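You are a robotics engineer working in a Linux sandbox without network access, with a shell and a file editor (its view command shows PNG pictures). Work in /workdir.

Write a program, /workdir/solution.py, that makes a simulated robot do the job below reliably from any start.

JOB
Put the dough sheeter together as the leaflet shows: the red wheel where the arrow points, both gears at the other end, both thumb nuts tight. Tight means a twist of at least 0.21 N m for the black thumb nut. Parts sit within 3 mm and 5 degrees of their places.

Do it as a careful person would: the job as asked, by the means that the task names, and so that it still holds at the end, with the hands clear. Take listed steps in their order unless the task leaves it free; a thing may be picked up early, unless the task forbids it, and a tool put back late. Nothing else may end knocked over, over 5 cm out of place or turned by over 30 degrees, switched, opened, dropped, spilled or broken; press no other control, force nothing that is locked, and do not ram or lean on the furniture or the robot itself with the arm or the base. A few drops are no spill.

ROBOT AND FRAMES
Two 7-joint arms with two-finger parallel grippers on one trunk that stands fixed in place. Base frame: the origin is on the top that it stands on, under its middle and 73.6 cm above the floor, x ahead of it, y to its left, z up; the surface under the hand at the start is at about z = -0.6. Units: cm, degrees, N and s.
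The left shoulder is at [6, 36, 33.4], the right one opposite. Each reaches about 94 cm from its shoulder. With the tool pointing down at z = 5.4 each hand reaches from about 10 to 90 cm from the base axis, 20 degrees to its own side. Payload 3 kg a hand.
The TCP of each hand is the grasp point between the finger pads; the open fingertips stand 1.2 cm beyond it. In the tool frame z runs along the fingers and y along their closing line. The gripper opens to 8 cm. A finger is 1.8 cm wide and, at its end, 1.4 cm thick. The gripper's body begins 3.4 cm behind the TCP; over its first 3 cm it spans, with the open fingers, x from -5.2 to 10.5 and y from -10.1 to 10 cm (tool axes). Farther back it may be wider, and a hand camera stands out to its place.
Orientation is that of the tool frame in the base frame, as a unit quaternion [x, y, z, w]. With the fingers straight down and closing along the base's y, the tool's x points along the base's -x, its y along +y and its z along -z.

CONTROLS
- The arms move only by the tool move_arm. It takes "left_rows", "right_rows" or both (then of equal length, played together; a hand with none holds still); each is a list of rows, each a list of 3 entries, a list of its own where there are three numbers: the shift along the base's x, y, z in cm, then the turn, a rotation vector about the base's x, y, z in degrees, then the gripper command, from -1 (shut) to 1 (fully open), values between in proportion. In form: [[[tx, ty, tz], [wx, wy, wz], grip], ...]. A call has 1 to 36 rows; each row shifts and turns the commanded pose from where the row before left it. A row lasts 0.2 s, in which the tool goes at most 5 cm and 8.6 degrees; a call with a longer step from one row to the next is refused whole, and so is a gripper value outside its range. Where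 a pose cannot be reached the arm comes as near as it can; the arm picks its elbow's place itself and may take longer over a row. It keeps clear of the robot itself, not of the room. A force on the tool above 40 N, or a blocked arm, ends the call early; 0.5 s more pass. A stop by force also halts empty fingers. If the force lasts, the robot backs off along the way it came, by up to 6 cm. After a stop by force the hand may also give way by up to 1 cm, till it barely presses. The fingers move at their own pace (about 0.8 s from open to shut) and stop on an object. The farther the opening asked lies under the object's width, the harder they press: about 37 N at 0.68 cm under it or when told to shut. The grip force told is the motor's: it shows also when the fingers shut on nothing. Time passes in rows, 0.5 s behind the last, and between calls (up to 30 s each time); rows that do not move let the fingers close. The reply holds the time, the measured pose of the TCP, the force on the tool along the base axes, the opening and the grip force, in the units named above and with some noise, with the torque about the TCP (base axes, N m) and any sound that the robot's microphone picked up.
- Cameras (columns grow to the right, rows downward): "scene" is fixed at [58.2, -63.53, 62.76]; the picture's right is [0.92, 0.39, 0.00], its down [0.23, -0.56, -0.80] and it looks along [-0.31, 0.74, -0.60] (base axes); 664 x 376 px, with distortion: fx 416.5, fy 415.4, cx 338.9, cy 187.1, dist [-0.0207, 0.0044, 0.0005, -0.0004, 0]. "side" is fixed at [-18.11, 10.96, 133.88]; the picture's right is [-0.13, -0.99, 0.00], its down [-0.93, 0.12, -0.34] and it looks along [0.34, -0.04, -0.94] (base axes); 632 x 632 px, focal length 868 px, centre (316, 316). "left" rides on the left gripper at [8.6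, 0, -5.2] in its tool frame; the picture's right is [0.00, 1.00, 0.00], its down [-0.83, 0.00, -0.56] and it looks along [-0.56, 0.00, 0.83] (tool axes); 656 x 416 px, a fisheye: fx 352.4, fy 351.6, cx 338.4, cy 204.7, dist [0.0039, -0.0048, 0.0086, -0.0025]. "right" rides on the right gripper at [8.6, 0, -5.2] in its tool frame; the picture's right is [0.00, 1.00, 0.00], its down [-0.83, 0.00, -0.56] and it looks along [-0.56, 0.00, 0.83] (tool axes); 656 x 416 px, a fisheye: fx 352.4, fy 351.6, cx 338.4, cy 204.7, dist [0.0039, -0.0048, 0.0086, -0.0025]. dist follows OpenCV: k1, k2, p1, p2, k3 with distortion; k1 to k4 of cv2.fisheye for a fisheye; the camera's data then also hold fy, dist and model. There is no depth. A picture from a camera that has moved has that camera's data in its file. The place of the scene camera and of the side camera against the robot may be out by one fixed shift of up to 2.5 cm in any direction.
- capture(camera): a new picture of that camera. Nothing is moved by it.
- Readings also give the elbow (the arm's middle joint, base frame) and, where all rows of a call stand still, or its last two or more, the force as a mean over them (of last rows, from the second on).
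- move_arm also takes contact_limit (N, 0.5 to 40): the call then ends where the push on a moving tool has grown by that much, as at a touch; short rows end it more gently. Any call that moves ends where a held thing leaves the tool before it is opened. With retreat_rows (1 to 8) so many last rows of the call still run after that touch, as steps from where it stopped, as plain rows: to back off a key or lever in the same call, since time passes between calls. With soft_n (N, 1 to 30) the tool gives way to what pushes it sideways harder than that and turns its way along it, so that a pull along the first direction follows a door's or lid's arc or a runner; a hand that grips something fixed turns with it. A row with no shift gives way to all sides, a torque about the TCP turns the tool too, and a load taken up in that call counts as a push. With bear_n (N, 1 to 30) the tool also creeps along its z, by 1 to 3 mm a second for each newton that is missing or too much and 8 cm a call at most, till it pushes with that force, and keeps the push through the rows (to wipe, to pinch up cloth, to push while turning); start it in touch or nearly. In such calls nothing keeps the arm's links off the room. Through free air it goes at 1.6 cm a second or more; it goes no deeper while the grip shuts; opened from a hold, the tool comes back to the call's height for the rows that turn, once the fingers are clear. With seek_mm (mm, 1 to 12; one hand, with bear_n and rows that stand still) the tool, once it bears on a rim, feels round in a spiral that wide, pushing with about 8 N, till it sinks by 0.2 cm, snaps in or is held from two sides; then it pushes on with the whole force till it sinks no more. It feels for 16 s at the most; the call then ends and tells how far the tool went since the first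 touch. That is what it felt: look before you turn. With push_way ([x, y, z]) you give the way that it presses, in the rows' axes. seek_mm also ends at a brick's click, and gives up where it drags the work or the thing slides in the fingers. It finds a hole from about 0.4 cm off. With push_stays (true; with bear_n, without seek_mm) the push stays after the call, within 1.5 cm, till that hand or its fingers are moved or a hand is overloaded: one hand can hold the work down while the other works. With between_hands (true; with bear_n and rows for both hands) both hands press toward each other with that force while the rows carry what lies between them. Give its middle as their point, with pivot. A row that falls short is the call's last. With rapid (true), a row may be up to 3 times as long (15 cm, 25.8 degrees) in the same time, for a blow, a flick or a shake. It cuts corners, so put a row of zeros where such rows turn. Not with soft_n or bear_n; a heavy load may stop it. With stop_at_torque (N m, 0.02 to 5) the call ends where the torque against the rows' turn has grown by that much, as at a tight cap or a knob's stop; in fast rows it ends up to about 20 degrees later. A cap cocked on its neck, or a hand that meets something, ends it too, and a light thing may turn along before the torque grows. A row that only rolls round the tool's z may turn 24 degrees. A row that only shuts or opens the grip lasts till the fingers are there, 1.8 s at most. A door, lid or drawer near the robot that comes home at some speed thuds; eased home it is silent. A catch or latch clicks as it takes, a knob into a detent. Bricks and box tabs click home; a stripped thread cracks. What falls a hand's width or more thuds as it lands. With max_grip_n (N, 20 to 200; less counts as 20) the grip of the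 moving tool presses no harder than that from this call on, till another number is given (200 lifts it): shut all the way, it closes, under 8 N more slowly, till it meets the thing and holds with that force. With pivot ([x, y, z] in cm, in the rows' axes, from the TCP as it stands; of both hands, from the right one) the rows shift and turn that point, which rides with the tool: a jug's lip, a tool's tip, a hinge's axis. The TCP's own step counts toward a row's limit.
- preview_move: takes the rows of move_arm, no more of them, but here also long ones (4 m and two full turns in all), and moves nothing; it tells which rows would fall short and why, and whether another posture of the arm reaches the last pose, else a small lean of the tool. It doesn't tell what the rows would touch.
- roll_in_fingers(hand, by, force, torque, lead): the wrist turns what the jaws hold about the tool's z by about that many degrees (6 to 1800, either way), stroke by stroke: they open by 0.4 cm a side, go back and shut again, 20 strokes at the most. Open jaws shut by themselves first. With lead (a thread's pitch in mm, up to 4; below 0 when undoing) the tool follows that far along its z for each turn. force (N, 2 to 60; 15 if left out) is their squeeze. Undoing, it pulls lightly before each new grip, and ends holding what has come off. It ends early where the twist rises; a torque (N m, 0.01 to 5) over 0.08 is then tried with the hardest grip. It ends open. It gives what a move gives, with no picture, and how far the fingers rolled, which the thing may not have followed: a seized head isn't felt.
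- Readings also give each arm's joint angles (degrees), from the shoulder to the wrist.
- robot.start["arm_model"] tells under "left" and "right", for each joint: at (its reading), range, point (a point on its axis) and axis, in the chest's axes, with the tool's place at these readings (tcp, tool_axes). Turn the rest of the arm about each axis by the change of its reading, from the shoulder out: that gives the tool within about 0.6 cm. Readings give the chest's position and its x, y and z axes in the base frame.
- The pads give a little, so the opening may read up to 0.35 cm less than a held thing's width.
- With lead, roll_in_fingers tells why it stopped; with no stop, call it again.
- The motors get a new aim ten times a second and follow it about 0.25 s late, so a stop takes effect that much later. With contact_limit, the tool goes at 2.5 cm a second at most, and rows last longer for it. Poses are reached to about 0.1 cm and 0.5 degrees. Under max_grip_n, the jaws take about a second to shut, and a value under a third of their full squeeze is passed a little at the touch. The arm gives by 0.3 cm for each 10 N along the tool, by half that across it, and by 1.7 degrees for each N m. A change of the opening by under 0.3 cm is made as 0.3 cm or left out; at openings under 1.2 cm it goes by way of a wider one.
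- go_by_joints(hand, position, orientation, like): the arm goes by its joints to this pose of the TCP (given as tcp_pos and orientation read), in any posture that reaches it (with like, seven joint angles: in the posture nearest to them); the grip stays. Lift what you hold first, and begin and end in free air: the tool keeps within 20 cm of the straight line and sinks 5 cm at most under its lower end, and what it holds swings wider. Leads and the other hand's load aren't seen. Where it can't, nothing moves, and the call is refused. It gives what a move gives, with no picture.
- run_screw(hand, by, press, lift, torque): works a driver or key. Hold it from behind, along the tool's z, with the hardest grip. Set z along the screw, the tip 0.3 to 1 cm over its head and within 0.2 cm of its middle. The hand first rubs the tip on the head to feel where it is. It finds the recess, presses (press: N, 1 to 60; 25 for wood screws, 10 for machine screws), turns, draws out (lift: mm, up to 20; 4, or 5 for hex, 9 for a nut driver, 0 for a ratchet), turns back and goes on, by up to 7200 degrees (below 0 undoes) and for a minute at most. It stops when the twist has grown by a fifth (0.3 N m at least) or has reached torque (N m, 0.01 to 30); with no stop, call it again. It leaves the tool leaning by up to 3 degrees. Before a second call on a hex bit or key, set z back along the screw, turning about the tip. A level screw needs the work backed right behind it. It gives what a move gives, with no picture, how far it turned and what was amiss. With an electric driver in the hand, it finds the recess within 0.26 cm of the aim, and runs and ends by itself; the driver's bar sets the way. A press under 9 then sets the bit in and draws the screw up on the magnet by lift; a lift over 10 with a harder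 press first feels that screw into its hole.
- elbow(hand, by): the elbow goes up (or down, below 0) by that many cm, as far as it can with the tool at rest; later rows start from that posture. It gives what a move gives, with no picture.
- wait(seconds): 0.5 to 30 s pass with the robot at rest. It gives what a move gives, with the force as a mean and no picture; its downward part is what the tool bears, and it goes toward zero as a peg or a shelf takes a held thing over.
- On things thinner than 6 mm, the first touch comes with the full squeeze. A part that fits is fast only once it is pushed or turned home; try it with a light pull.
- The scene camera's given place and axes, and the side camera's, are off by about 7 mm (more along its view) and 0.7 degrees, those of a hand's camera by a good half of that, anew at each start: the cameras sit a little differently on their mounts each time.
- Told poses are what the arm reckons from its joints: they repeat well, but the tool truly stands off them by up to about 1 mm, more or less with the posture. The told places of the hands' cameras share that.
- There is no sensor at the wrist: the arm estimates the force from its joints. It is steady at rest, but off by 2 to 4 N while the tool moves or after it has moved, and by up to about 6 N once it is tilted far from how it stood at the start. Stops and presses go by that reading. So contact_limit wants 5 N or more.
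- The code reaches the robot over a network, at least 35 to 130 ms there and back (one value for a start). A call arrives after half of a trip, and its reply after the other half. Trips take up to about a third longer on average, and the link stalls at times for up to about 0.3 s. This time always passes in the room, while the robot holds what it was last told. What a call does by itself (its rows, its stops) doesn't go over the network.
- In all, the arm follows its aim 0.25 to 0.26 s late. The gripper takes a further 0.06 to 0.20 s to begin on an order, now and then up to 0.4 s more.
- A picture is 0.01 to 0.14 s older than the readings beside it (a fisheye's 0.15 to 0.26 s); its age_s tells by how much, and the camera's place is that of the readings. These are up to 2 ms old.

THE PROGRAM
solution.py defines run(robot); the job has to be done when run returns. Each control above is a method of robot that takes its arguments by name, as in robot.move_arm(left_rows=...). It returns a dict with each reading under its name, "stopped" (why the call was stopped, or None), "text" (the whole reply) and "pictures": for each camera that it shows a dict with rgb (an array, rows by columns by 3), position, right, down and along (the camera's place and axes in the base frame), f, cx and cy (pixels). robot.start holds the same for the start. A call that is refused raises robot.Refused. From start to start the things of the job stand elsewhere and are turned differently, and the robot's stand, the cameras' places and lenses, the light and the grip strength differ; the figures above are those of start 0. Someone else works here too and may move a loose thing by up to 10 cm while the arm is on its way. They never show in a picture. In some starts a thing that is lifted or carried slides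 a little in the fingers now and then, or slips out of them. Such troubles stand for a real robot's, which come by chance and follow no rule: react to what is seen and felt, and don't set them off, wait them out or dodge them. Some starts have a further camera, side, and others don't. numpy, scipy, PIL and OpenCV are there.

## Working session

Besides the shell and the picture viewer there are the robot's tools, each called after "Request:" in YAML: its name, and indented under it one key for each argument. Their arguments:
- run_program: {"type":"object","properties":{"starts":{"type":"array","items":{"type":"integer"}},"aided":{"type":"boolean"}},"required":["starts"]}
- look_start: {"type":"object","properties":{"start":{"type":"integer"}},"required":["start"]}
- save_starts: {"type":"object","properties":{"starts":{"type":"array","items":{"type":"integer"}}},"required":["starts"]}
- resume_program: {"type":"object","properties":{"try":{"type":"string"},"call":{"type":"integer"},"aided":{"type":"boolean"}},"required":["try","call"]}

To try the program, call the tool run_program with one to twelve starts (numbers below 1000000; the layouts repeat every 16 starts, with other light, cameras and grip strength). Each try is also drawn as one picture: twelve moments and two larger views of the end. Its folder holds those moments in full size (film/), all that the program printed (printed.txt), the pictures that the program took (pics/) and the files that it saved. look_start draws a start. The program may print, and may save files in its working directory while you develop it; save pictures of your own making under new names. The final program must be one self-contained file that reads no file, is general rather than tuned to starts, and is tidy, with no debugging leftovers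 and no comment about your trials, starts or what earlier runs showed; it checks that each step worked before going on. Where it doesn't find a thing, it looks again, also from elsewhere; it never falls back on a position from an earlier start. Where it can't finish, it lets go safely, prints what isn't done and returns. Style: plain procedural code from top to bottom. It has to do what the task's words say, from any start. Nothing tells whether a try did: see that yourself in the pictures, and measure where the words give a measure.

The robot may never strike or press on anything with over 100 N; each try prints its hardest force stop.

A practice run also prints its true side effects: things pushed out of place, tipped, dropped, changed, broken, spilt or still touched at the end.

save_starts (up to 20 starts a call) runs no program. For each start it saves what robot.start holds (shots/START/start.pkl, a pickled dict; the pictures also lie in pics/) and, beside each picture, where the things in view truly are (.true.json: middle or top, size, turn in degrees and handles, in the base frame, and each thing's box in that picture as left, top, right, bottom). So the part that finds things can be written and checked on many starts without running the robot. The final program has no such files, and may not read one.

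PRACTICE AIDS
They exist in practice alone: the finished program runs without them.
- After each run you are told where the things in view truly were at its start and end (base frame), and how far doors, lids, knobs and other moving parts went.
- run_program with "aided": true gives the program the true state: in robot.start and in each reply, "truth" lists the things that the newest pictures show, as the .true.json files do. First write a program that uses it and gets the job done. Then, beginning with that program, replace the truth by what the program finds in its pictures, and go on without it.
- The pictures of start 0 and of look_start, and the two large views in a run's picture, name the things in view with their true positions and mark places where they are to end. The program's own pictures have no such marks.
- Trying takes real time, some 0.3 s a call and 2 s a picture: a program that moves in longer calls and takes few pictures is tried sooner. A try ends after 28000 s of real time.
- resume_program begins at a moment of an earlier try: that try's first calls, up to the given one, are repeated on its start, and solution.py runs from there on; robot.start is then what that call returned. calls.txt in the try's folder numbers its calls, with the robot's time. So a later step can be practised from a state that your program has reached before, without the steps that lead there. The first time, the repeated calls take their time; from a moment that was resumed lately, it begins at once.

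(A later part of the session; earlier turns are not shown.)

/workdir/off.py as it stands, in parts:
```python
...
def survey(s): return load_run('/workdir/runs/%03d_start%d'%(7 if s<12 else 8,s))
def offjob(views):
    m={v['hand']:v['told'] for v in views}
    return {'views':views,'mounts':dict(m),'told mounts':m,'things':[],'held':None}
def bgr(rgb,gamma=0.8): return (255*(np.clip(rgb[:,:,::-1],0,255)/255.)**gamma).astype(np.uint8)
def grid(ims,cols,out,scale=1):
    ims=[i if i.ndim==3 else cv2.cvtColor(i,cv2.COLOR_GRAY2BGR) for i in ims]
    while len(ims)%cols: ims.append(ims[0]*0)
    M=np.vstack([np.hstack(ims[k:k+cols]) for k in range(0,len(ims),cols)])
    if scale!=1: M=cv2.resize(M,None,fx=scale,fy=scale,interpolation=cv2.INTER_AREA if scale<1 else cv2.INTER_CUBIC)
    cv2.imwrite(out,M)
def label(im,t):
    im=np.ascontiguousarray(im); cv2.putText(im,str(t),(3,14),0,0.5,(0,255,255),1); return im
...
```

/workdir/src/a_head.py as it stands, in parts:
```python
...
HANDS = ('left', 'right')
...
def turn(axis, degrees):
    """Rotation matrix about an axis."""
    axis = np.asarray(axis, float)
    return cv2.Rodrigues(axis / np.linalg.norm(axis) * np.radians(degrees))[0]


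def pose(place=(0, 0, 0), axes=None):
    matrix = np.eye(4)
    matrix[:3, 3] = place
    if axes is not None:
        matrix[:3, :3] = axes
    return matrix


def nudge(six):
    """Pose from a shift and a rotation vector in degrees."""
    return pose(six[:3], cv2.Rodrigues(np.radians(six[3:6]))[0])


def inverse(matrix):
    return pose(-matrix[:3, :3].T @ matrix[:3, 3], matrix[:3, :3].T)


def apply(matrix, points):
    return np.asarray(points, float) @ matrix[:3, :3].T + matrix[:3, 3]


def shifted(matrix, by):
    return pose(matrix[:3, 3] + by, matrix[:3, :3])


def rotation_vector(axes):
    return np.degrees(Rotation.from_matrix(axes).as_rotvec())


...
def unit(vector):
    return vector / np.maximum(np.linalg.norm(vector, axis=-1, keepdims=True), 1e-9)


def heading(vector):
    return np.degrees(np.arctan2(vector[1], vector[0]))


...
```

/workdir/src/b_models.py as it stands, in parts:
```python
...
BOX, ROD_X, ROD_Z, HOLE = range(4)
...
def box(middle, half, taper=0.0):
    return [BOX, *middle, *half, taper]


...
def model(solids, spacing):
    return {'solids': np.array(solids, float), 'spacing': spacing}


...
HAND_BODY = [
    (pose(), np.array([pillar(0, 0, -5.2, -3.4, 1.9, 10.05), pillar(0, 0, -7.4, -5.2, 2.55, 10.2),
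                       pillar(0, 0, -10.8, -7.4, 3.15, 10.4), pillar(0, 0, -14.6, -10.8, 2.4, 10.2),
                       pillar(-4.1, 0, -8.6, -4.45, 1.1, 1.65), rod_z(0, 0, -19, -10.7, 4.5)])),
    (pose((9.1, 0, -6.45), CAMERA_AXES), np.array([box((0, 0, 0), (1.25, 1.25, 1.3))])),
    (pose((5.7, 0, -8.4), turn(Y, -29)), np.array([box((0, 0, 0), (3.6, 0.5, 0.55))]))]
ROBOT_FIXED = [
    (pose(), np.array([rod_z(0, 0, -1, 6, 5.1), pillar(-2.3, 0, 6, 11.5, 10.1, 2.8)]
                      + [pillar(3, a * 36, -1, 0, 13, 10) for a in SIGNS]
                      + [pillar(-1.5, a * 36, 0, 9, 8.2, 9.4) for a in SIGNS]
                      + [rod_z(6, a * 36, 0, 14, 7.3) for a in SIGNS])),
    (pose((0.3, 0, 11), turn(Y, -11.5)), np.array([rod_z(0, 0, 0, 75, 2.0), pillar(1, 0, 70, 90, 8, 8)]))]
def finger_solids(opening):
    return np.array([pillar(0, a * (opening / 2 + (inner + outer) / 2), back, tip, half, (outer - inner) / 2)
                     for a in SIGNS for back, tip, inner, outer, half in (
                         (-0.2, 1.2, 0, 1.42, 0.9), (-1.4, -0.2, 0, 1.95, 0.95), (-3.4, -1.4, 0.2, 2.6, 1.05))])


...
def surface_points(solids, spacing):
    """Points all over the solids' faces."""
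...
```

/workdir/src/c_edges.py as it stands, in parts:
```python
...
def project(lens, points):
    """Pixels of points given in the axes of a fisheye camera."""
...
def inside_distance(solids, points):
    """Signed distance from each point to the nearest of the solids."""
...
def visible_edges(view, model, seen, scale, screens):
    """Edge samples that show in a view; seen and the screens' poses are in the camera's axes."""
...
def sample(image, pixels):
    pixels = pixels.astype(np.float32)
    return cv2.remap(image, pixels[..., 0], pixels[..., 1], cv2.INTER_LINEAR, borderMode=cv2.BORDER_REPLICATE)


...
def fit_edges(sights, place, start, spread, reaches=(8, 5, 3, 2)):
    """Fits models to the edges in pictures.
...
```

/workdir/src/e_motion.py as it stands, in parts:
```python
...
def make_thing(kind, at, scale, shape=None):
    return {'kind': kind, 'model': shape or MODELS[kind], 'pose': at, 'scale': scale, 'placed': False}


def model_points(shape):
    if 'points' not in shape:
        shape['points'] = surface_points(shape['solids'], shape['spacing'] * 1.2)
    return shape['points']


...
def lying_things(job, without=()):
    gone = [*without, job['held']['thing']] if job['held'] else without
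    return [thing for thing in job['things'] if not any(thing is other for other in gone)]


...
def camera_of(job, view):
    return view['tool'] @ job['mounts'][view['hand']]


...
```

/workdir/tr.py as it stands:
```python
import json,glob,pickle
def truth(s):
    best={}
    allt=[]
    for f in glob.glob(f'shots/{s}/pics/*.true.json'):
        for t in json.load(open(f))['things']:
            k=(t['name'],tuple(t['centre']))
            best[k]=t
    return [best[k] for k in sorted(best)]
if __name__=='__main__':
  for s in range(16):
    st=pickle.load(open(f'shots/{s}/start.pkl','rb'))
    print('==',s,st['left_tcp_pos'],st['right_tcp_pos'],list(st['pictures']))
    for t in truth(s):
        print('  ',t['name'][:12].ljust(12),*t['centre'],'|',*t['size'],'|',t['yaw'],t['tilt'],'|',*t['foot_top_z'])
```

```bash
cd /workdir && cat > src/f_find.py <<'EOF'


# ---------------------------------------------------------------- colours seen from above

CELL = 0.25
GRID = np.stack(np.meshgrid(np.arange(-10, 85, CELL), np.arange(-75, 90, CELL), indexing='ij'), -1)


def tints(rgb):
    """Redness, yellowness and lightness."""
    red, green, blue = np.moveaxis(np.log(rgb.astype(np.float32) + 6), -1, 0)
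    return np.stack([red - green, (red + green) / 2 - blue, (red + green + blue) / 3], -1)


def set_white(job, hand):
    """The grey fingers give a camera's colour cast, and the table the tint of the wood."""
    views = [view for view in job['views'] if view['hand'] == hand]
    fingers = surface_points(finger_solids(views[0]['opening']), 0.3)
    pixels = project(views[0]['lens'], apply(inverse(job['mounts'][hand]), fingers[fingers[:, 2] < -0.5]))
    pixels = pixels[None, pixels[:, 1] < views[0]['rgb'].shape[0] - 4]
    white = np.median([tints(sample(view['rgb'], pixels))[0] for view in views], (0, 1)) * (1, 1, 0)
    seen = np.concatenate([tints(view['rgb'][::8, ::8]).reshape(-1, 3) for view in views]) - white
    job['white'][hand], job['wood'][hand] = white, np.median(seen[(seen[:, 1] > 0.1) & (seen[:, 0] > 0)], 0)


def ramp(values, low, high):
    return np.clip((values - low) / (high - low), 0, 1)


def colour_share(job, view, colour):
    """For each pixel, how well it matches a colour."""
    red, yellow, light = np.moveaxis(tints(cv2.blur(view['rgb'], (3, 3))) - job['white'][view['hand']], -1, 0)
    wood = job['wood'][view['hand']]
    grey = ramp(yellow, 0.75 * wood[1], 0.35 * wood[1]) * ramp(np.abs(red - 0.01), 0.14, 0.07)
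    return {'green': lambda: ramp(red, -0.06, -0.16),
            'red': lambda: ramp(red, 0.4, 0.65),
            'brass': lambda: ramp(yellow - wood[1], 0.15, 0.45) * ramp(red, 0.7, 0.5),
            'white': lambda: grey * ramp(light - wood[2], -0.15, 0.25),
            'black': lambda: grey * ramp(light - wood[2], 0.45, 0.1) * ramp(yellow, -0.2, -0.1),
            'steel': lambda: grey,
            'wood': lambda: ramp(yellow, 0.35 * wood[1], 0.75 * wood[1]) * ramp(red, -0.06, 0)}[colour]()


def blot(mask, view, points):
    """Blanks the outline of points given in the camera's axes."""
    points = points[points[:, 2] > 0.3 * np.linalg.norm(points, axis=1)]
    if len(points):
        cv2.fillConvexPoly(mask, cv2.convexHull(project(view['lens'], points).astype(np.int32)), 0)


def clear_pixels(job, view, things):
    """Where a picture shows neither the robot nor one of the things."""
    mask = np.ones(view['rgb'].shape[:2], np.float32)
    mask[[0, -1]] = mask[:, [0, -1]] = 0
    back = inverse(camera_of(job, view))
    groups = [(view['tool'], finger_solids(view['opening']), 1)] + [(view['tool'] @ at, solids, 1) for at, solids in HAND_BODY[:1]]
    groups += [(at, solids[solids[:, 3] + solids[:, 6] > 1], 1) for at, solids in ROBOT_FIXED]
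    groups += [(thing['pose'], thing['model']['solids'][thing['kind'] == 'frame':], thing['scale']) for thing in things]
    for at, solids, scale in groups:
        for solid in solids[solids[:, 0] != HOLE]:
            blot(mask, view, apply(back @ at, scale * solid_hull(solid)))
    return cv2.erode(mask, np.ones((5, 5), np.uint8))


def solid_hull(solid):
    angle = np.linspace(0, 2 * np.pi, 16, endpoint=False)
    ring = np.c_[np.cos(angle), np.sin(angle)]
    ring = ring / np.abs(ring).max(1, keepdims=True) if solid[0] == BOX else ring
    spots = np.concatenate([np.c_[ring, np.full(16, end)] for end in (-1, 0, 1)])
    return solid[1:4] + solid[4:7] * np.roll(spots, 1 if solid[0] == ROD_X else 0, 1)


def from_above(job, views, colours, height, things):
    """Maps of the colours on a level plane, from all views that see it past the things."""
    cells = np.dstack([GRID[::4, ::4], np.full(GRID[::4, ::4].shape[:2], height)])
    rows, columns = (np.indices(GRID.shape[:2]) / 4).astype(np.float32)
    total, weights = 0, 0.02
    for view in views:
        points = apply(inverse(camera_of(job, view)), cells)
        span = np.linalg.norm(points, axis=-1)
        worth = (30 / np.maximum(span, 30)) ** 2 * ((camera_of(job, view)[2, 3] - height) / span) ** 3
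        coarse = np.dstack([project(view['lens'], points), worth]).astype(np.float32)
        fine = cv2.remap(coarse, columns, rows, cv2.INTER_LINEAR, borderMode=cv2.BORDER_REPLICATE)
        weight = sample(clear_pixels(job, view, things), fine) * fine[..., 2]
        total = total + np.array([sample(colour_share(job, view, colour), fine) for colour in colours]) * weight
        weights = weights + weight
    return dict(zip(colours, total / weights))


def map_peaks(maps, patches, yaws, count, apart):
    """The best places for a pattern of patches: (colour, x, half length, half width, weight of the rim) each."""
    reach = int(max(abs(x) + length + width for _, x, length, width, _ in patches) / CELL) + 6
    spots = np.moveaxis(np.indices((2 * reach + 1,) * 2) - reach, 0, -1) * CELL
    scores = []
    for yaw in yaws:
        local, score = spots @ turn(Z, yaw)[:2, :2], 0
        for colour, x, length, width, rim_weight in patches:
            out = (np.abs(local - (x, 0)) - (length, width)).max(-1)
            inside, rim = out < 0, (out > 0.4) & (out < 1.4)
            kernel = inside / inside.sum() - rim_weight * rim / rim.sum()
            score = score + cv2.filter2D(maps[colour], -1, kernel.astype(np.float32))
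        scores.append(score / len(patches))
    best, which = np.max(scores, 0), np.argmax(scores, 0)
    peaks = []
    for _ in range(count):
        cell = np.unravel_index(best.argmax(), best.shape)
        peaks.append((best[cell], GRID[cell], yaws[which[cell]]))
        best[np.linalg.norm(GRID - GRID[cell], axis=-1) < apart] = -1
    return peaks


# ---------------------------------------------------------------- fitting things to pictures

def edge_maps(view):
    """How near each pixel is to a colour step, for eight directions of the step."""
    if 'edges' not in view:
        across, down = (cv2.Sobel(view['image'], -1, *order) / 4 for order in ((1, 0), (0, 1)))
        xx, yy, xy = (across * across).sum(-1), (down * down).sum(-1), (across * down).sum(-1)
        slope = np.sqrt(xx + yy)
        strength = np.clip((slope - view['grain']) / (slope + 4 * view['grain']), 0, 1)
        doubled = np.arctan2(2 * xy, xx - yy)
        layers = [strength * np.maximum(np.cos(doubled - index * np.pi / 4), 0) ** 2 for index in range(8)]
        view['edges'] = np.array([255 * cv2.GaussianBlur(cv2.dilate(layer, np.ones((3, 3), np.uint8)), (0, 0), 1.2)
                                  for layer in layers], np.uint8)
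    return view['edges']


def screens_in(job, view, things):
    """What may hide a thing in a view: the fingers and the given things."""
    back = inverse(camera_of(job, view))
    return ([(finger_solids(view['opening']) + np.r_[0, 0, 0, 0, 0.15, 0.15, 0.15, 0], back @ view['tool'], 1)]
            + [(thing['model']['solids'], back @ thing['pose'], thing['scale']) for thing in things])


def screening(job, view, thing):
    """The known things that lie near the line of sight to a thing."""
    eye = camera_of(job, view)[:3, 3]
    line = np.linspace(eye, thing['pose'][:3, 3], 30)
    size = np.linalg.norm(model_points(thing['model']), axis=1).max() + 1
    return [other for other in lying_things(job, [thing]) if other['kind'] not in ('board', 'rest') and
            inside_distance(other['model']['solids'], apply(inverse(other['pose']), line) / other['scale']).min() < size]


def best_views(job, views, thing, count):
    """The views that show most of a thing, from differing sides."""
    worth, ways = [], []
    for view in views:
        camera = camera_of(job, view)
        way = camera[:3, 3] - thing['pose'][:3, 3]
        screens = screens_in(job, view, screening(job, view, thing))
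        seen = visible_edges(view, thing['model'], inverse(camera) @ thing['pose'], thing['scale'], screens)
        worth.append(len(seen['points']) ** 2 / max(np.linalg.norm(way), 18))
        ways.append(unit(way))
    worth, ways, chosen = np.array(worth), np.array(ways), []
    floor = 0.06 * worth.max()
    while len(chosen) < count and worth.max() > floor:
        chosen.append(worth.argmax())
        worth *= np.clip(np.linalg.norm(ways - ways[chosen[-1]], axis=1) * 2 + 0.3, 0, 1)
        worth[chosen] = 0
    return [views[index] for index in chosen]


def best_poses(job, views, thing, poses, span, count):
    """Of the poses, each shifted within a span, those whose outlines lie best on the pictures' edges."""
    shifts = np.stack(np.meshgrid(*[np.linspace(-half, half, 2 * int(np.ceil(half / 0.25)) + 1) for half in span]),
                      -1).reshape(-1, 3)
    total, samples = np.zeros((len(poses), len(shifts))), np.full((len(poses), 1), 10.0)
    for view in views:
        back, maps = inverse(camera_of(job, view)), edge_maps(view)
        screens = screens_in(job, view, screening(job, view, thing))
        for index, at in enumerate(poses):
            edges = visible_edges(view, thing['model'], back @ at, thing['scale'], screens)
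            some = slice(None, None, 1 + len(edges['points']) // 120)
            points = apply(back @ at, edges['points'][some] * thing['scale'])
            pixels, normal = edges['pixels'][some], edges['normal'][some]
            slope = np.stack([project(view['lens'], points + way) - pixels for way in back[:3, :3].T], -1)
            column, row = np.moveaxis(np.rint(pixels[..., None] + slope @ shifts.T).astype(int), 1, 0)
            layer = np.rint(np.arctan2(normal[:, 1], normal[:, 0]) * 8 / np.pi).astype(int) % 8
            total[index] += maps[layer[:, None], row.clip(0, maps.shape[1] - 1), column.clip(0, maps.shape[2] - 1)].sum(0)
            samples[index] += len(points)
    score = total / samples
    return [shifted(poses[index], shifts[score[index].argmax()]) for index in np.argsort(-score.max(1))[:count]]


def fit_thing(job, views, thing, at, spread=(1, 1, 1, 15, 15, 15), reaches=(6, 4, 3, 2)):
    """A thing's pose that fits the views, from a first guess, and the share of its edges that were found."""
    backs = [inverse(camera_of(job, view)) for view in views]
    sights = [(view, thing['model'], screens_in(job, view, screening(job, view, thing))) for view in views]
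    values, share, _ = fit_edges(sights, lambda six: [(back @ at @ nudge(six), thing['scale']) for back in backs],
                                 np.zeros(6), spread, reaches)
    return at @ nudge(values), share


def calibrate(job, views, reaches):
    """Fits the frame's pose and size, and how the cameras truly sit on the hands."""
    frame = job['frame']
    start = frame['pose']
    told = job['told mounts']
    before = [np.r_[off[:3, 3], rotation_vector(off[:3, :3])]
              for off in (inverse(told[hand]) @ job['mounts'][hand] for hand in HANDS)]

    def unpack(values):
        mounts = {hand: told[hand] @ nudge(before[side] + values[7 + 6 * side:13 + 6 * side])
                  for side, hand in enumerate(HANDS)}
        return start @ nudge(values[:6]), frame['scale'] + values[6] / 10, mounts

    def place(values):
        at, scale, mounts = unpack(values)
        return [(inverse(view['tool'] @ mounts[view['hand']]) @ at, scale) for view in views]

    sights = [(view, frame['model'], screens_in(job, view, [])) for view in views]
    spread = [1, 1, 1, 0.1, 0.1, 3, 0.4] + [0.15, 0.15, 0.3, 0.3, 0.3, 0.3] * 2
    values, share, _ = fit_edges(sights, place, np.zeros(19), spread, reaches)
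    frame['pose'], frame['scale'], job['mounts'] = unpack(values)
    return share
EOF
cat > t8.py <<'EOF'
exec(open('/workdir/off.py').read())
ims=[];res={}
for s in range(16):
    t0=time.time()
    V=survey(s); job=offjob(V); job['white']={}; job['wood']={}
    for h in HANDS: set_white(job,h)
    m=from_above(job,V,['green'],0.4,[])
    (sc,xy,yaw),=map_peaks(m,[('green',0,9.5,8,0.5)],list(range(-180,0,6)),1,10)
    t1=time.time()
    fr=make_thing('frame',pose((*xy,-0.4),turn(Z,yaw)),1.0); job['frame']=fr; job['things']=[fr]
    vs=best_views(job,V,fr,5)
    best=[]
    for scale in (0.92,0.96,1.0,1.04,1.08):
        fr['scale']=scale
        at,=best_poses(job,vs,fr,[fr['pose']@pose(axes=turn(Z,a)) for a in range(-12,13,3)],(1.2,1.2,0.75),1)
        at,sh=fit_thing(job,vs,fr,at,(1,1,1,.1,.1,3),(5,3)); best.append((sh,scale,at))
    sh0,fr['scale'],fr['pose']=max(best,key=lambda b:b[0])
    t2=time.time()
    vs=best_views(job,V,fr,12)
    sh=calibrate(job,vs,(8,5,4,3,2))
    br=[t for t in truth(s) if 'bridge' in t['name']][0]; lf=[t for t in truth(s) if 'leaflet' in t['name']][0]
    print(s,round(float(sc),2),xy,yaw,'|',np.array([b[0] for b in best]),round(sh,2),len(vs),fr['pose'][:3,3],round(heading(fr['pose'][:3,0]),1),round(fr['scale'],3),'true',round(br['size'][0]/17.03,3),lf['foot_top_z'][0],'leaf',apply(inverse(fr['pose']),lf['centre']),lf['yaw'],[ (inverse(job['told mounts'][h])@job['mounts'][h])[:3,3] for h in HANDS],'t',round(t1-t0,1),round(t2-t1,1),round(time.time()-t2,1))
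    res[s]=(fr['pose'],fr['scale'],job['mounts'])
pickle.dump(res,open('frames.pkl','wb'))
EOF
python3 t8.py
```

```text
0 0.78 [33.5   0.25] -90 | [0.22 0.28 0.31 0.31 0.23] 0.58 10 [33.03  0.31 -0.6 ] -91.0 1.003 true 0.998 -0.6 leaf [ 2.53 27.93 12.86] -91.0 [array([-0.08, -0.35, -1.03]), array([ 0.3 , -0.13,  0.64])] t 0.8 2.5 0.5
1 0.88 [35.75 -8.5 ] -90 | [0.29 0.39 0.28 0.22 0.19] 0.57 8 [35.54 -8.7  -0.27] -93.1 0.949 true 0.94 0.0 leaf [ 1.38 27.3  13.61] -92.0 [array([-0.18,  0.21,  0.95]), array([ 0.3 , -0.15,  0.62])] t 0.8 2.4 0.5
2 0.77 [35.25 -6.5 ] -90 | [0.24 0.31 0.43 0.33 0.23] 0.57 9 [35.24 -6.57 -0.47] -90.0 0.989 true 0.981 -0.4 leaf [-0.01 27.87 13.44] -90.0 [array([-0.15, -0.08,  0.51]), array([ 0.05,  0.2 , -0.22])] t 0.8 2.6 0.5
3 0.78 [34.75  0.  ] -90 | [0.21 0.22 0.31 0.38 0.23] 0.56 10 [34.77  1.18 -0.55] -90.1 1.014 true 1.004 -0.3 leaf [-0.07 27.85 12.9 ] -90.0 [array([ 0.  , -0.26,  0.43]), array([ 0.17, -0.13, -0.52])] t 0.8 2.3 0.5
4 0.83 [35.75 -1.5 ] -84 | [0.23 0.32 0.36 0.23 0.2 ] 0.48 11 [35.89 -1.64 -0.71] -85.2 0.981 true 0.975 -0.7 leaf [-0.08 27.2  12.94] -84.0 [array([ 0.1 ,  0.27, -0.26]), array([ 0.09, -0.51,  0.04])] t 0.7 2.3 0.5
5 0.88 [35.5   5.75] -84 | [0.34 0.31 0.27 0.22 0.2 ] 0.58 9 [35.62  5.67 -0.42] -85.9 0.945 true 0.94 -0.1 leaf [-0.37 25.46 13.24] -84.0 [array([ 0.21, -0.5 ,  0.02]), array([ 0.15, -0.25,  1.05])] t 0.8 2.3 0.5
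6 0.72 [36.    6.25] -6 | [0.16 0.15 0.14 0.15 0.16] 0.19 9 [37.05  7.26 -0.88] -1.3 1.084 true 1.039 -0.9 leaf [27.   -0.33 12.49] -96.0 [array([ 0.35, -0.05, -0.46]), array([-0.4 ,  0.23, -0.05])] t 0.8 2.3 0.5
7 0.9 [31.5  3. ] -84 | [0.26 0.39 0.3  0.23 0.22] 0.53 10 [31.34  3.08 -0.49] -84.6 0.967 true 0.957 -0.2 leaf [-8.88 27.83 13.61] -85.0 [array([-0.49, -0.6 ,  0.19]), array([ 0.02, -0.02, -0.31])] t 0.7 2.4 0.5
8 0.76 [32.25  4.75] -96 | [0.21 0.23 0.3  0.35 0.27] 0.57 10 [32.23  3.88 -1.  ] -95.8 1.022 true 1.016 -0.8 leaf [-0.13 28.   12.78] -96.0 [array([0.04, 0.2 , 0.3 ]), array([ 0.19, -0.08,  0.36])] t 0.8 2.4 0.5
9 0.77 [31.25  9.25] -84 | [0.23 0.29 0.35 0.33 0.23] 0.59 9 [31.35  9.29 -0.61] -84.3 1.003 true 0.992 -0.4 leaf [-0.03 27.83 13.34] -84.0 [array([ 0.34, -0.25, -1.05]), array([-0.08,  0.19,  0.74])] t 0.8 2.3 0.5
10 0.72 [33.25 12.75] -180 | [0.2  0.17 0.18 0.18 0.2 ] 0.23 8 [33.5  14.06 -0.27] 175.4 1.11 true 1.051 -0.8 leaf [-27.97  -1.88  12.11] -94.0 [array([ 0.05,  0.29, -0.91]), array([-0.14, -0.07, -1.42])] t 0.8 2.4 0.5
11 0.79 [35.75  1.25] -90 | [0.21 0.23 0.27 0.21 0.19] 0.54 10 [35.62  1.37 -0.48] -92.8 0.977 true 0.969 -0.1 leaf [-0.09 27.83 13.62] -93.0 [array([0.17, 0.04, 0.75]), array([ 0.67, -0.49,  0.63])] t 0.7 2.4 0.5
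12 0.86 [35.5 -2.5] -84 | [0.28 0.3  0.26 0.21 0.18] 0.59 11 [35.48 -2.91 -0.36] -85.3 0.956 true 0.951 -0.5 leaf [ 0.96 22.34 12.43] -82.0 [array([ 0.1 ,  0.22, -0.35]), array([ 0.28, -0.45, -0.3 ])] t 0.8 2.4 0.5
13 0.88 [34.5  1. ] -90 | [0.31 0.3  0.21 0.18 0.18] 0.55 10 [34.58  1.18 -0.71] -91.9 0.929 true 0.916 -0.5 leaf [ 0.16 27.94 13.7 ] -92.0 [array([ 0.35, -0.37, -0.12]), array([0.01, 0.14, 0.58])] t 0.8 2.4 0.5
14 0.85 [33.5 13.5] -84 | [0.32 0.4  0.34 0.24 0.2 ] 0.56 8 [33.39 13.47 -0.58] -87.0 0.968 true 0.963 -0.7 leaf [-0.16 27.88 12.53] -87.0 [array([ 0.13, -0.07, -0.54]), array([ 0.11, -0.04,  0.5 ])] t 0.8 2.3 0.5
15 0.74 [32.75  8.25] -180 | [0.18 0.17 0.18 0.18 0.17] 0.23 10 [31.71  7.46 -0.85] -178.2 0.98 true 1.028 -0.6 leaf [-28.89   1.74  13.18] -88.0 [array([-0.22, -0.53,  0.2 ]), array([0.14, 0.13, 0.22])] t 0.8 2.4 0.5
```

```bash
cd /workdir && python3 - <<'EOF'
s=open('/workdir/src/f_find.py').read()
s=s.replace("""            'wood': lambda: ramp(yellow, 0.35 * wood[1], 0.75 * wood[1]) * ramp(red, -0.06, 0)}[colour]()""","""            'wood': lambda: ramp(yellow + red, 0, 1.2 * (wood[0] + wood[1]))}[colour]()""")
open('/workdir/src/f_find.py','w').write(s)
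s=open('/workdir/src/b_models.py').read()
s=s.replace("""CRANK =""","""SHEET = model([box((0, 0, -0.1), (20.45, 15.9, 0.1))], 1.0)
LEAFLET = model([box((0, 0, -7), (20.45, 15.9, 7))], 0.8)
LEAFLET_LEAN = 54.3
CRANK =""")
open('/workdir/src/b_models.py','w').write(s)
EOF
cat > src/g_room.py <<'EOF'


# ---------------------------------------------------------------- the frame and the room

def find_frame(job):
    """Finds the frame in the first pictures; tells whether its edges fit."""
    views, best = job['views'], (0, None, None, None)
    green = from_above(job, views, ['green'], 0.4, [])
    (_, place, yaw), = map_peaks(green, [('green', 0, 9.5, 8, 0.5)], range(-180, 0, 6), 1, 10)
    frame = job['frame'] = make_thing('frame', pose((*place, -0.4), turn(Z, yaw)), 1.0)
    job['things'] = [frame]
    near = best_views(job, views, frame, 12)
    poses = [frame['pose'] @ pose(axes=turn(Z, quarter + off)) for quarter in (0, 90) for off in range(-9, 10, 3)]
    for scale in (0.94, 1.0, 1.06, 0.88, 1.12):
        frame['scale'], job['mounts'] = scale, dict(job['told mounts'])
        frame['pose'], = best_poses(job, near[:6], frame, poses, (2, 2, 0.75), 1)
        share = calibrate(job, near, (12, 8, 5, 4, 3, 2))
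        if share > best[0]:
            best = share, frame['pose'], frame['scale'], job['mounts']
        if share > 0.48:
            break
    _, frame['pose'], frame['scale'], job['mounts'] = best
    return best[0] > 0.36


def table_height(job):
    return job['frame']['pose'][2, 3]


def find_leaflet(job):
    """The leaflet leans away from the robot; it is only wanted as something to keep clear of."""
    white = from_above(job, job['views'], ['white'], table_height(job) + 2, job['things'])
    white['white'][GRID[..., 0] < job['frame']['pose'][0, 3]] = 0
    best = 0, None
    for _, place, yaw in map_peaks(white, [('white', 0, 20, 3, 0.8)], range(-120, -59, 3), 3, 5):
        for scale in (0.95, 1.0, 1.05):
            poses = [pose((*place, table_height(job)), turn(Z, yaw + off)) @ pose((0, -3, 0), turn(X, LEAFLET_LEAN))
                     @ pose((0, 15.9 * scale, 0)) for off in range(-6, 7, 2)]
            sheet = make_thing('leaflet', poses[3], scale, SHEET)
            views = best_views(job, job['views'], sheet, 6)
            at, share = fit_thing(job, views, sheet, best_poses(job, views, sheet, poses, (3, 4, 0), 1)[0],
                                  (1, 1, 1, 1, 0.3, 2), (8, 5, 3))
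            if share > best[0]:
                best = share, make_thing('leaflet', at, scale, LEAFLET)
        if best[0] > 0.35:
            break
    job['things'].append(best[1])
    return best[0]


def find_walls(job):
    """Takes each edge of the table, but the robot's own, for a wall."""
    wood = from_above(job, job['views'], ['wood'], table_height(job), job['things'])['wood']
    bounds = [[0, 0, -1, -table_height(job)]]
    for bearing, nearest in ((0, 62), (90, 40), (-90, 40)):
        best = 0, None, None
        for angle in bearing + np.arange(-15, 15.1, 0.5):
            normal = turn(Z, angle)[:, 0]
            offsets = np.maximum(GRID @ normal[:2], 0).ravel()
            profile = np.bincount((offsets / CELL).astype(int), wood.ravel())
            step = np.convolve(profile, np.r_[-np.ones(6), np.ones(6)], 'same')
            step[:int(nearest / CELL)] = step[-20:] = 0
            if step.max() > best[0]:
                best = step.max(), normal, step.argmax() * CELL
        bounds.append([*best[1], max(best[2], 36 * abs(best[1][1]) + 15)])
    job['bounds'] = np.array(bounds)
EOF
cat > t9.py <<'EOF'
exec(open('/workdir/off.py').read())
ims=[];res={}
for s in range(16):
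    t0=time.time()
    V=survey(s); job=offjob(V); job['white']={}; job['wood']={}
    for h in HANDS: set_white(job,h)
    ok=find_frame(job); t1=time.time(); fr=job['frame']
    sh=find_leaflet(job); t2=time.time(); find_walls(job); t3=time.time()
    lf=[t for t in truth(s) if 'leaflet' in t['name']][0]; L=job['things'][1]
    print(s,ok,fr['pose'][:3,3],round(heading(fr['pose'][:3,0]),1),round(fr['scale'],3),'leaf',round(sh,2),L['pose'][:3,3]-lf['centre'],round(heading(L['pose'][:3,0])-lf['yaw'],1),round(np.degrees(np.arccos(L['pose'][2,2])),1),L['scale'],round(lf['size'][0]/40.9,2),'walls',[(round(heading(b[:2]),1),round(b[3],1)) for b in job['bounds'][1:].tolist()],'t',round(t1-t0,1),round(t2-t1,1),round(t3-t2,1))
    res[s]={k:job[k] for k in ('mounts','things','frame','white','wood','bounds')}
    m=from_above(job,V,['wood','brass','green','red','white','black','steel'],table_height(job)+1.3,job['things'])
    im=np.dstack([m['white']+m['black'],m['green']+m['white']+m['brass']*0.8,m['red']+m['brass']+m['white']])+0.2*m['wood'][...,None]
    ims.append(label((np.clip(im,0,1)*255).astype(np.uint8)[::-1,::-1],s))
pickle.dump(res,open('rooms.pkl','wb'))
grid(ims[:9],3,'/workdir/v/b.png'); grid(ims[9:],3,'/workdir/v/c.png')
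EOF
python3 t9.py 2>&1 | sed 's/np.float64//g'
```

```text
0 True [33.03  0.32 -0.6 ] -91.0 1.003 leaf 0.25 [-9.6  -0.5  -0.37] -0.2 52.2 1.0 1.0 walls [((-1.0), 72.0), ((89.0), 61.8), ((-91.0), 60.2)] t 2.3 1.4 0.4
1 True [35.54 -8.7  -0.27] -93.1 0.948 leaf 0.4 [-0.84 13.58 -0.61] 0.3 55.8 0.95 1.04 walls [((-3.0), 75.0), ((87.0), 54.2), ((-92.5), 68.5)] t 2.1 0.8 0.4
2 True [35.25 -6.57 -0.47] -90.0 0.989 leaf 0.43 [-1.25 13.62 -0.49] -0.2 55.7 0.95 1.04 walls [((0.0), 74.5), ((90.0), 54.5), ((-89.5), 68.2)] t 2.1 0.8 0.4
3 True [34.77  1.18 -0.54] -90.1 1.013 leaf 0.4 [-0.06 13.96 -0.5 ] -0.4 52.6 0.95 0.99 walls [((0.0), 74.0), ((90.0), 62.2), ((-89.5), 60.5)] t 2.2 0.9 0.4
4 True [35.95 -1.62 -0.78] -85.2 0.981 leaf 0.62 [-1.51 -0.12  1.55] -0.2 59.2 1.0 1.0 walls [((5.0), 74.8), ((94.5), 56.5), ((-84.5), 66.2)] t 2.2 0.8 0.4
5 True [35.63  5.66 -0.42] -85.9 0.945 leaf 0.68 [-0.71  0.08  0.53] 0.1 57.1 1.0 1.0 walls [((4.0), 75.0), ((94.0), 64.0), ((-85.5), 58.5)] t 2.2 0.8 0.4
6 True [36.27  9.05 -1.07] 84.3 1.05 leaf 0.64 [-1.25 -0.34  0.58] 0.1 58.5 0.95 0.97 walls [((-6.0), 74.2), ((84.0), 74.0), ((-95.0), 50.9)] t 2.2 1.0 0.4
7 True [31.33  3.09 -0.48] -84.6 0.967 leaf 0.52 [-0.91  0.42  0.71] -0.7 58.3 1.05 1.03 walls [((5.0), 70.8), ((95.5), 61.0), ((-84.0), 61.5)] t 2.2 0.9 0.4
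8 True [32.23  3.88 -1.  ] -95.8 1.022 leaf 0.54 [-0.58  1.58  2.09] 0.2 59.3 1.05 0.97 walls [((-5.5), 70.8), ((84.0), 68.0), ((-95.5), 54.2)] t 2.2 0.9 0.4
9 True [31.36  9.29 -0.61] -84.3 1.003 leaf 0.54 [-0.83 -0.13  0.28] -0.4 57.6 1.0 1.01 walls [((5.5), 71.0), ((95.5), 67.2), ((-84.0), 55.2)] t 2.2 1.2 0.4
10 True [33.66 15.67 -0.86] -94.0 1.059 leaf 0.6 [-0.29  0.61 -0.25] 0.2 53.9 0.95 0.98 walls [((-4.0), 71.5), ((86.0), 78.8), ((-93.5), 50.9)] t 2.3 1.1 0.4
11 True [35.63  1.36 -0.48] -92.8 0.977 leaf 0.36 [-0.52  9.68 -0.77] 0.1 55.5 0.95 1.03 walls [((-3.0), 74.8), ((87.5), 64.0), ((-92.0), 59.0)] t 2.3 1.0 0.4
12 True [35.48 -2.9  -0.34] -85.3 0.956 leaf 0.53 [-1.15  1.46  2.53] -0.3 59.9 1.05 0.98 walls [((4.5), 74.0), ((94.5), 55.2), ((-84.5), 67.2)] t 2.2 0.8 0.4
13 True [34.59  1.19 -0.72] -91.9 0.929 leaf 0.36 [12.97 -0.63  0.27] -0.8 54.2 1.05 1.04 walls [((-2.0), 74.0), ((88.0), 63.8), ((-91.5), 59.2)] t 2.2 0.7 0.4
14 True [33.38 13.47 -0.73] -87.0 0.971 leaf 0.54 [-0.2   0.39 -0.15] 0.3 52.9 0.95 0.98 walls [((3.0), 73.0), ((93.0), 72.5), ((-86.5), 50.9)] t 2.2 1.0 0.4
15 True [32.81  5.54 -0.58] -88.3 1.037 leaf 0.59 [-0.94  1.04  2.13] -0.4 59.6 1.05 0.99 walls [((1.5), 72.0), ((92.0), 65.2), ((-88.0), 56.5)] t 2.2 0.8 0.4
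```

View /workdir/v/b.png

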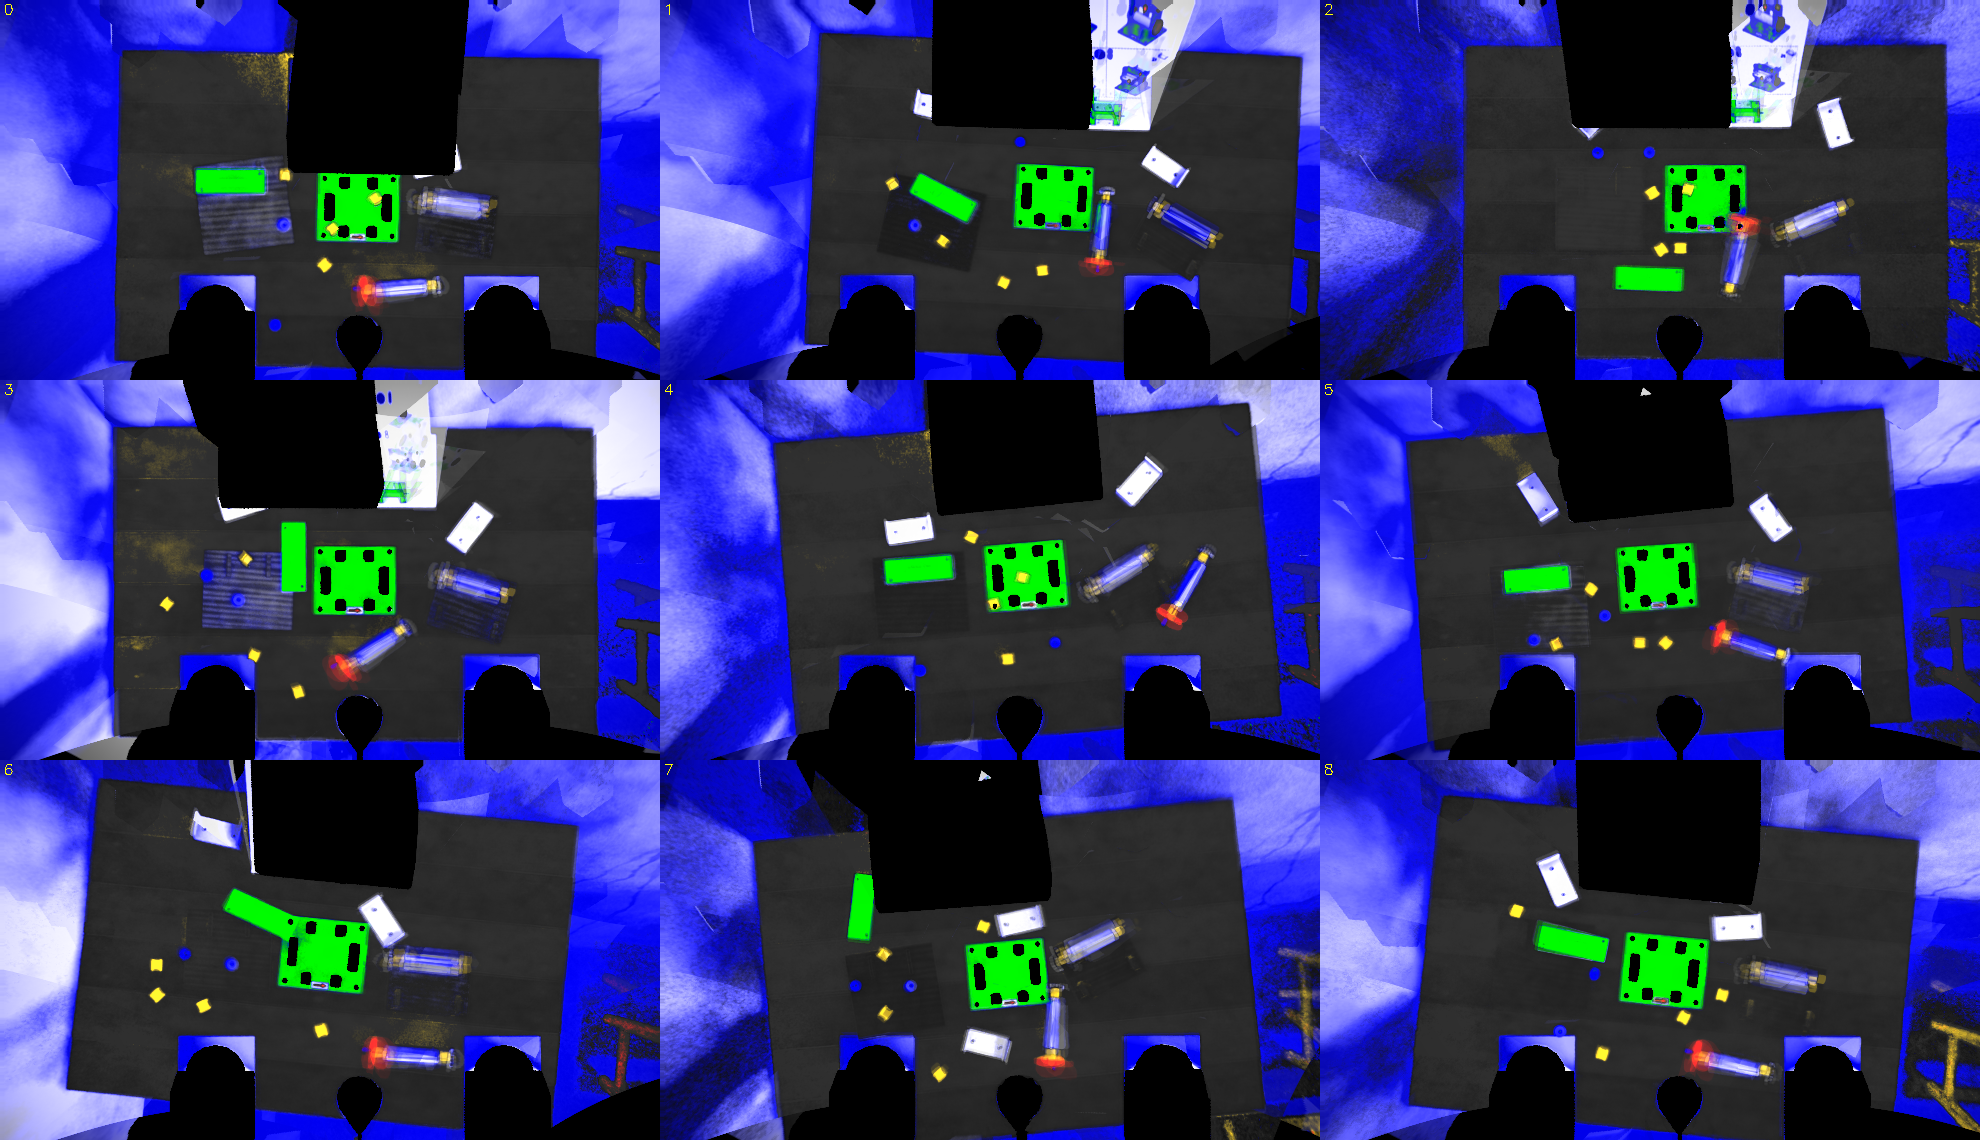

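```bash
cd /workdir && python3 - <<'EOF'
s=open('/workdir/src/b_models.py').read()
s=s.replace("(20.45, 15.9, 0.1)","(20.45, 15.3, 0.1)").replace("(20.45, 15.9, 7)","(20.9, 15.6, 7)").replace("LEAFLET_LEAN = 54.3","LEAFLET_LEAN = 57.5")
open('/workdir/src/b_models.py','w').write(s)
s=open('/workdir/src/g_room.py').read()
s=s[:s.index('def find_leaflet')]+'''def on_table(job, margin):
    """Which cells of the maps lie within the walls."""
    return (job['bounds'][1:, 3] - GRID @ job['bounds'][1:, :2].T).min(-1) > margin


def find_walls(job, wood):
    """Takes each edge of the table, but the robot's own, for a wall."""
    bounds = [[0, 0, -1, -table_height(job)]]
    for bearing, nearest in ((0, 62), (90, 40), (-90, 40)):
        best = 0, None, None
        for angle in bearing + np.arange(-15, 15.1, 0.5):
            normal = turn(Z, angle)[:, 0]
            offsets = np.maximum(GRID @ normal[:2], 0).ravel()
            profile = np.bincount((offsets / CELL).astype(int), wood.ravel())
            step = np.convolve(profile, np.r_[-np.ones(6), np.ones(6)], 'same')
            step[:int(nearest / CELL)] = step[-20:] = 0
            if step.max() > best[0]:
                best = step.max(), normal, step.argmax() * CELL
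        bounds.append([*best[1], max(best[2], 36 * abs(best[1][1]) + 15)])
    job['bounds'] = np.array(bounds)


def find_leaflet(job, wood):
    """The leaflet hides the wood behind the frame and leans away from the robot."""
    bare = (1 - wood) * on_table(job, 1) * (GRID[..., 0] > job['frame']['pose'][0, 3] + 8)
    best = 0, None
    for _, place, yaw in map_peaks({'bare': bare}, [('bare', 0, 20.5, 6, 0.8)], range(-120, -59, 3), 4, 3):
        for scale in (0.96, 1.0, 1.04):
            poses = [pose((*place, table_height(job)), turn(Z, yaw + off)) @ pose((0, -6, 0), turn(X, LEAFLET_LEAN))
                     @ pose((0, 15.3 * scale, 0)) for off in range(-6, 7, 2)]
            sheet = make_thing('leaflet', poses[3], scale, SHEET)
            views = best_views(job, job['views'], sheet, 6)
            at, share = fit_thing(job, views, sheet, best_poses(job, views, sheet, poses, (3, 4, 0), 1)[0],
                                  (1, 1, 1, 0.1, 0.1, 2), (8, 5, 3))
            if share > best[0]:
                best = share, make_thing('leaflet', at, scale, LEAFLET)
        if best[0] > 0.5:
            break
    job['things'].append(best[1])
    return best[0]
'''
open('/workdir/src/g_room.py','w').write(s)
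EOF
cat > t9.py <<'EOF'
exec(open('/workdir/off.py').read())
ims=[];res={}
def sharp(job,V,h):
    cells=np.dstack([GRID,np.full(GRID.shape[:2],h)]); tot=0;W=0.02
    for v in V:
        p=apply(inverse(camera_of(job,v)),cells); span=np.linalg.norm(p,axis=-1); px=project(v['lens'],p)
        w=sample(clear_pixels(job,v,job['things']),px)*(span<62)
        im=sample(cv2.GaussianBlur(v['image'],(0,0),0.7),px); hp=np.clip(im-cv2.GaussianBlur(im,(0,0),2.0),-.04,.04)
        tot=tot+hp*w[...,None]; W=W+w
    return tot/W[...,None]
for s in range(16):
    t0=time.time()
    V=survey(s); job=offjob(V); job['white']={}; job['wood']={}
    for h in HANDS: set_white(job,h)
    ok=find_frame(job); t1=time.time(); fr=job['frame']
    wood=from_above(job,V,['wood'],table_height(job),job['things'])['wood']
    find_walls(job,wood); sh=find_leaflet(job,wood); t2=time.time(); 
    lf=[t for t in truth(s) if 'leaflet' in t['name']][0]; L=job['things'][1]
    print(s,ok,'leaf',round(sh,2),L['pose'][:3,3]-lf['centre'],round(heading(L['pose'][:3,0])-lf['yaw'],1),round(np.degrees(np.arccos(L['pose'][2,2])),1),L['scale'],round(lf['size'][0]/40.9,2),'t',round(t1-t0,1),round(t2-t1,1))
    res[s]={k:job[k] for k in ('mounts','things','frame','white','wood','bounds')}
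    if s in (0,2,6,8,10,14):
        z=lf['foot_top_z'][0]
        a,b=sharp(job,V,z),sharp(job,V,z+1.0)
        ea,eb=(cv2.GaussianBlur((x**2).sum(-1),(0,0),3)+1e-5 for x in (a,b))
        for im in (128+b*4000,128+90*np.log(eb/ea)): ims.append(label(np.clip(im,0,255).astype(np.uint8)[::-1,::-1][60:340,60:560],s))
pickle.dump(res,open('rooms.pkl','wb'))
grid(ims,4,'/workdir/v/b.png')
EOF
python3 t9.py 2>&1 | sed 's/np.float64//g'
```

```text
0 True leaf 0.58 [-1.37 -0.06  0.86] -0.5 57.7 1.0 1.0 t 2.3 2.1
1 True leaf 0.38 [ 7.27  1.38 -2.27] -0.7 57.5 0.96 1.04 t 2.1 1.8
2 True leaf 0.39 [ 6.29 -1.28  2.7 ] 0.0 57.5 1.04 1.04 t 2.2 1.9
3 True leaf 0.56 [-1.43 -0.76 -0.01] -0.1 57.6 0.96 0.99 t 2.2 1.5
4 True leaf 0.59 [-1.47 -0.16  0.92] -0.2 57.6 1.0 1.0 t 2.3 1.5
5 True leaf 0.68 [-1.13  0.02  0.08] 0.2 57.5 1.0 1.0 t 2.4 1.7
6 True leaf 0.63 [-1.21 -0.1  -0.04] 0.1 57.5 0.96 0.97 t 2.4 1.5
7 True leaf 0.49 [-1.53 -0.64 -0.24] -0.3 57.7 1.0 1.03 t 2.2 1.9
8 True leaf 0.49 [-0.66  1.41  1.32] 0.2 57.7 1.04 0.97 t 2.2 2.0
9 True leaf 0.34 [ 5.95 -0.38 -1.48] -0.0 57.5 0.96 1.01 t 2.3 2.1
10 True leaf 0.6 [-1.34 -0.09 -0.21] 0.3 57.6 0.96 0.98 t 2.3 1.7
11 True leaf 0.31 [ 7.87  0.42 -2.06] -0.0 57.5 1.0 1.03 t 2.5 2.2
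12 True leaf 0.51 [-1.04 -0.72  1.01] -0.1 57.6 1.0 0.98 t 2.4 1.7
13 True leaf 0.38 [5.99 0.16 3.13] -0.6 57.5 1.04 1.04 t 2.3 2.0
14 True leaf 0.59 [-1.45  0.28  0.23] 0.1 57.6 0.96 0.98 t 2.5 1.8
15 True leaf 0.53 [-1.47 -0.83  0.13] -0.3 57.5 0.96 0.99 t 2.3 2.0
```

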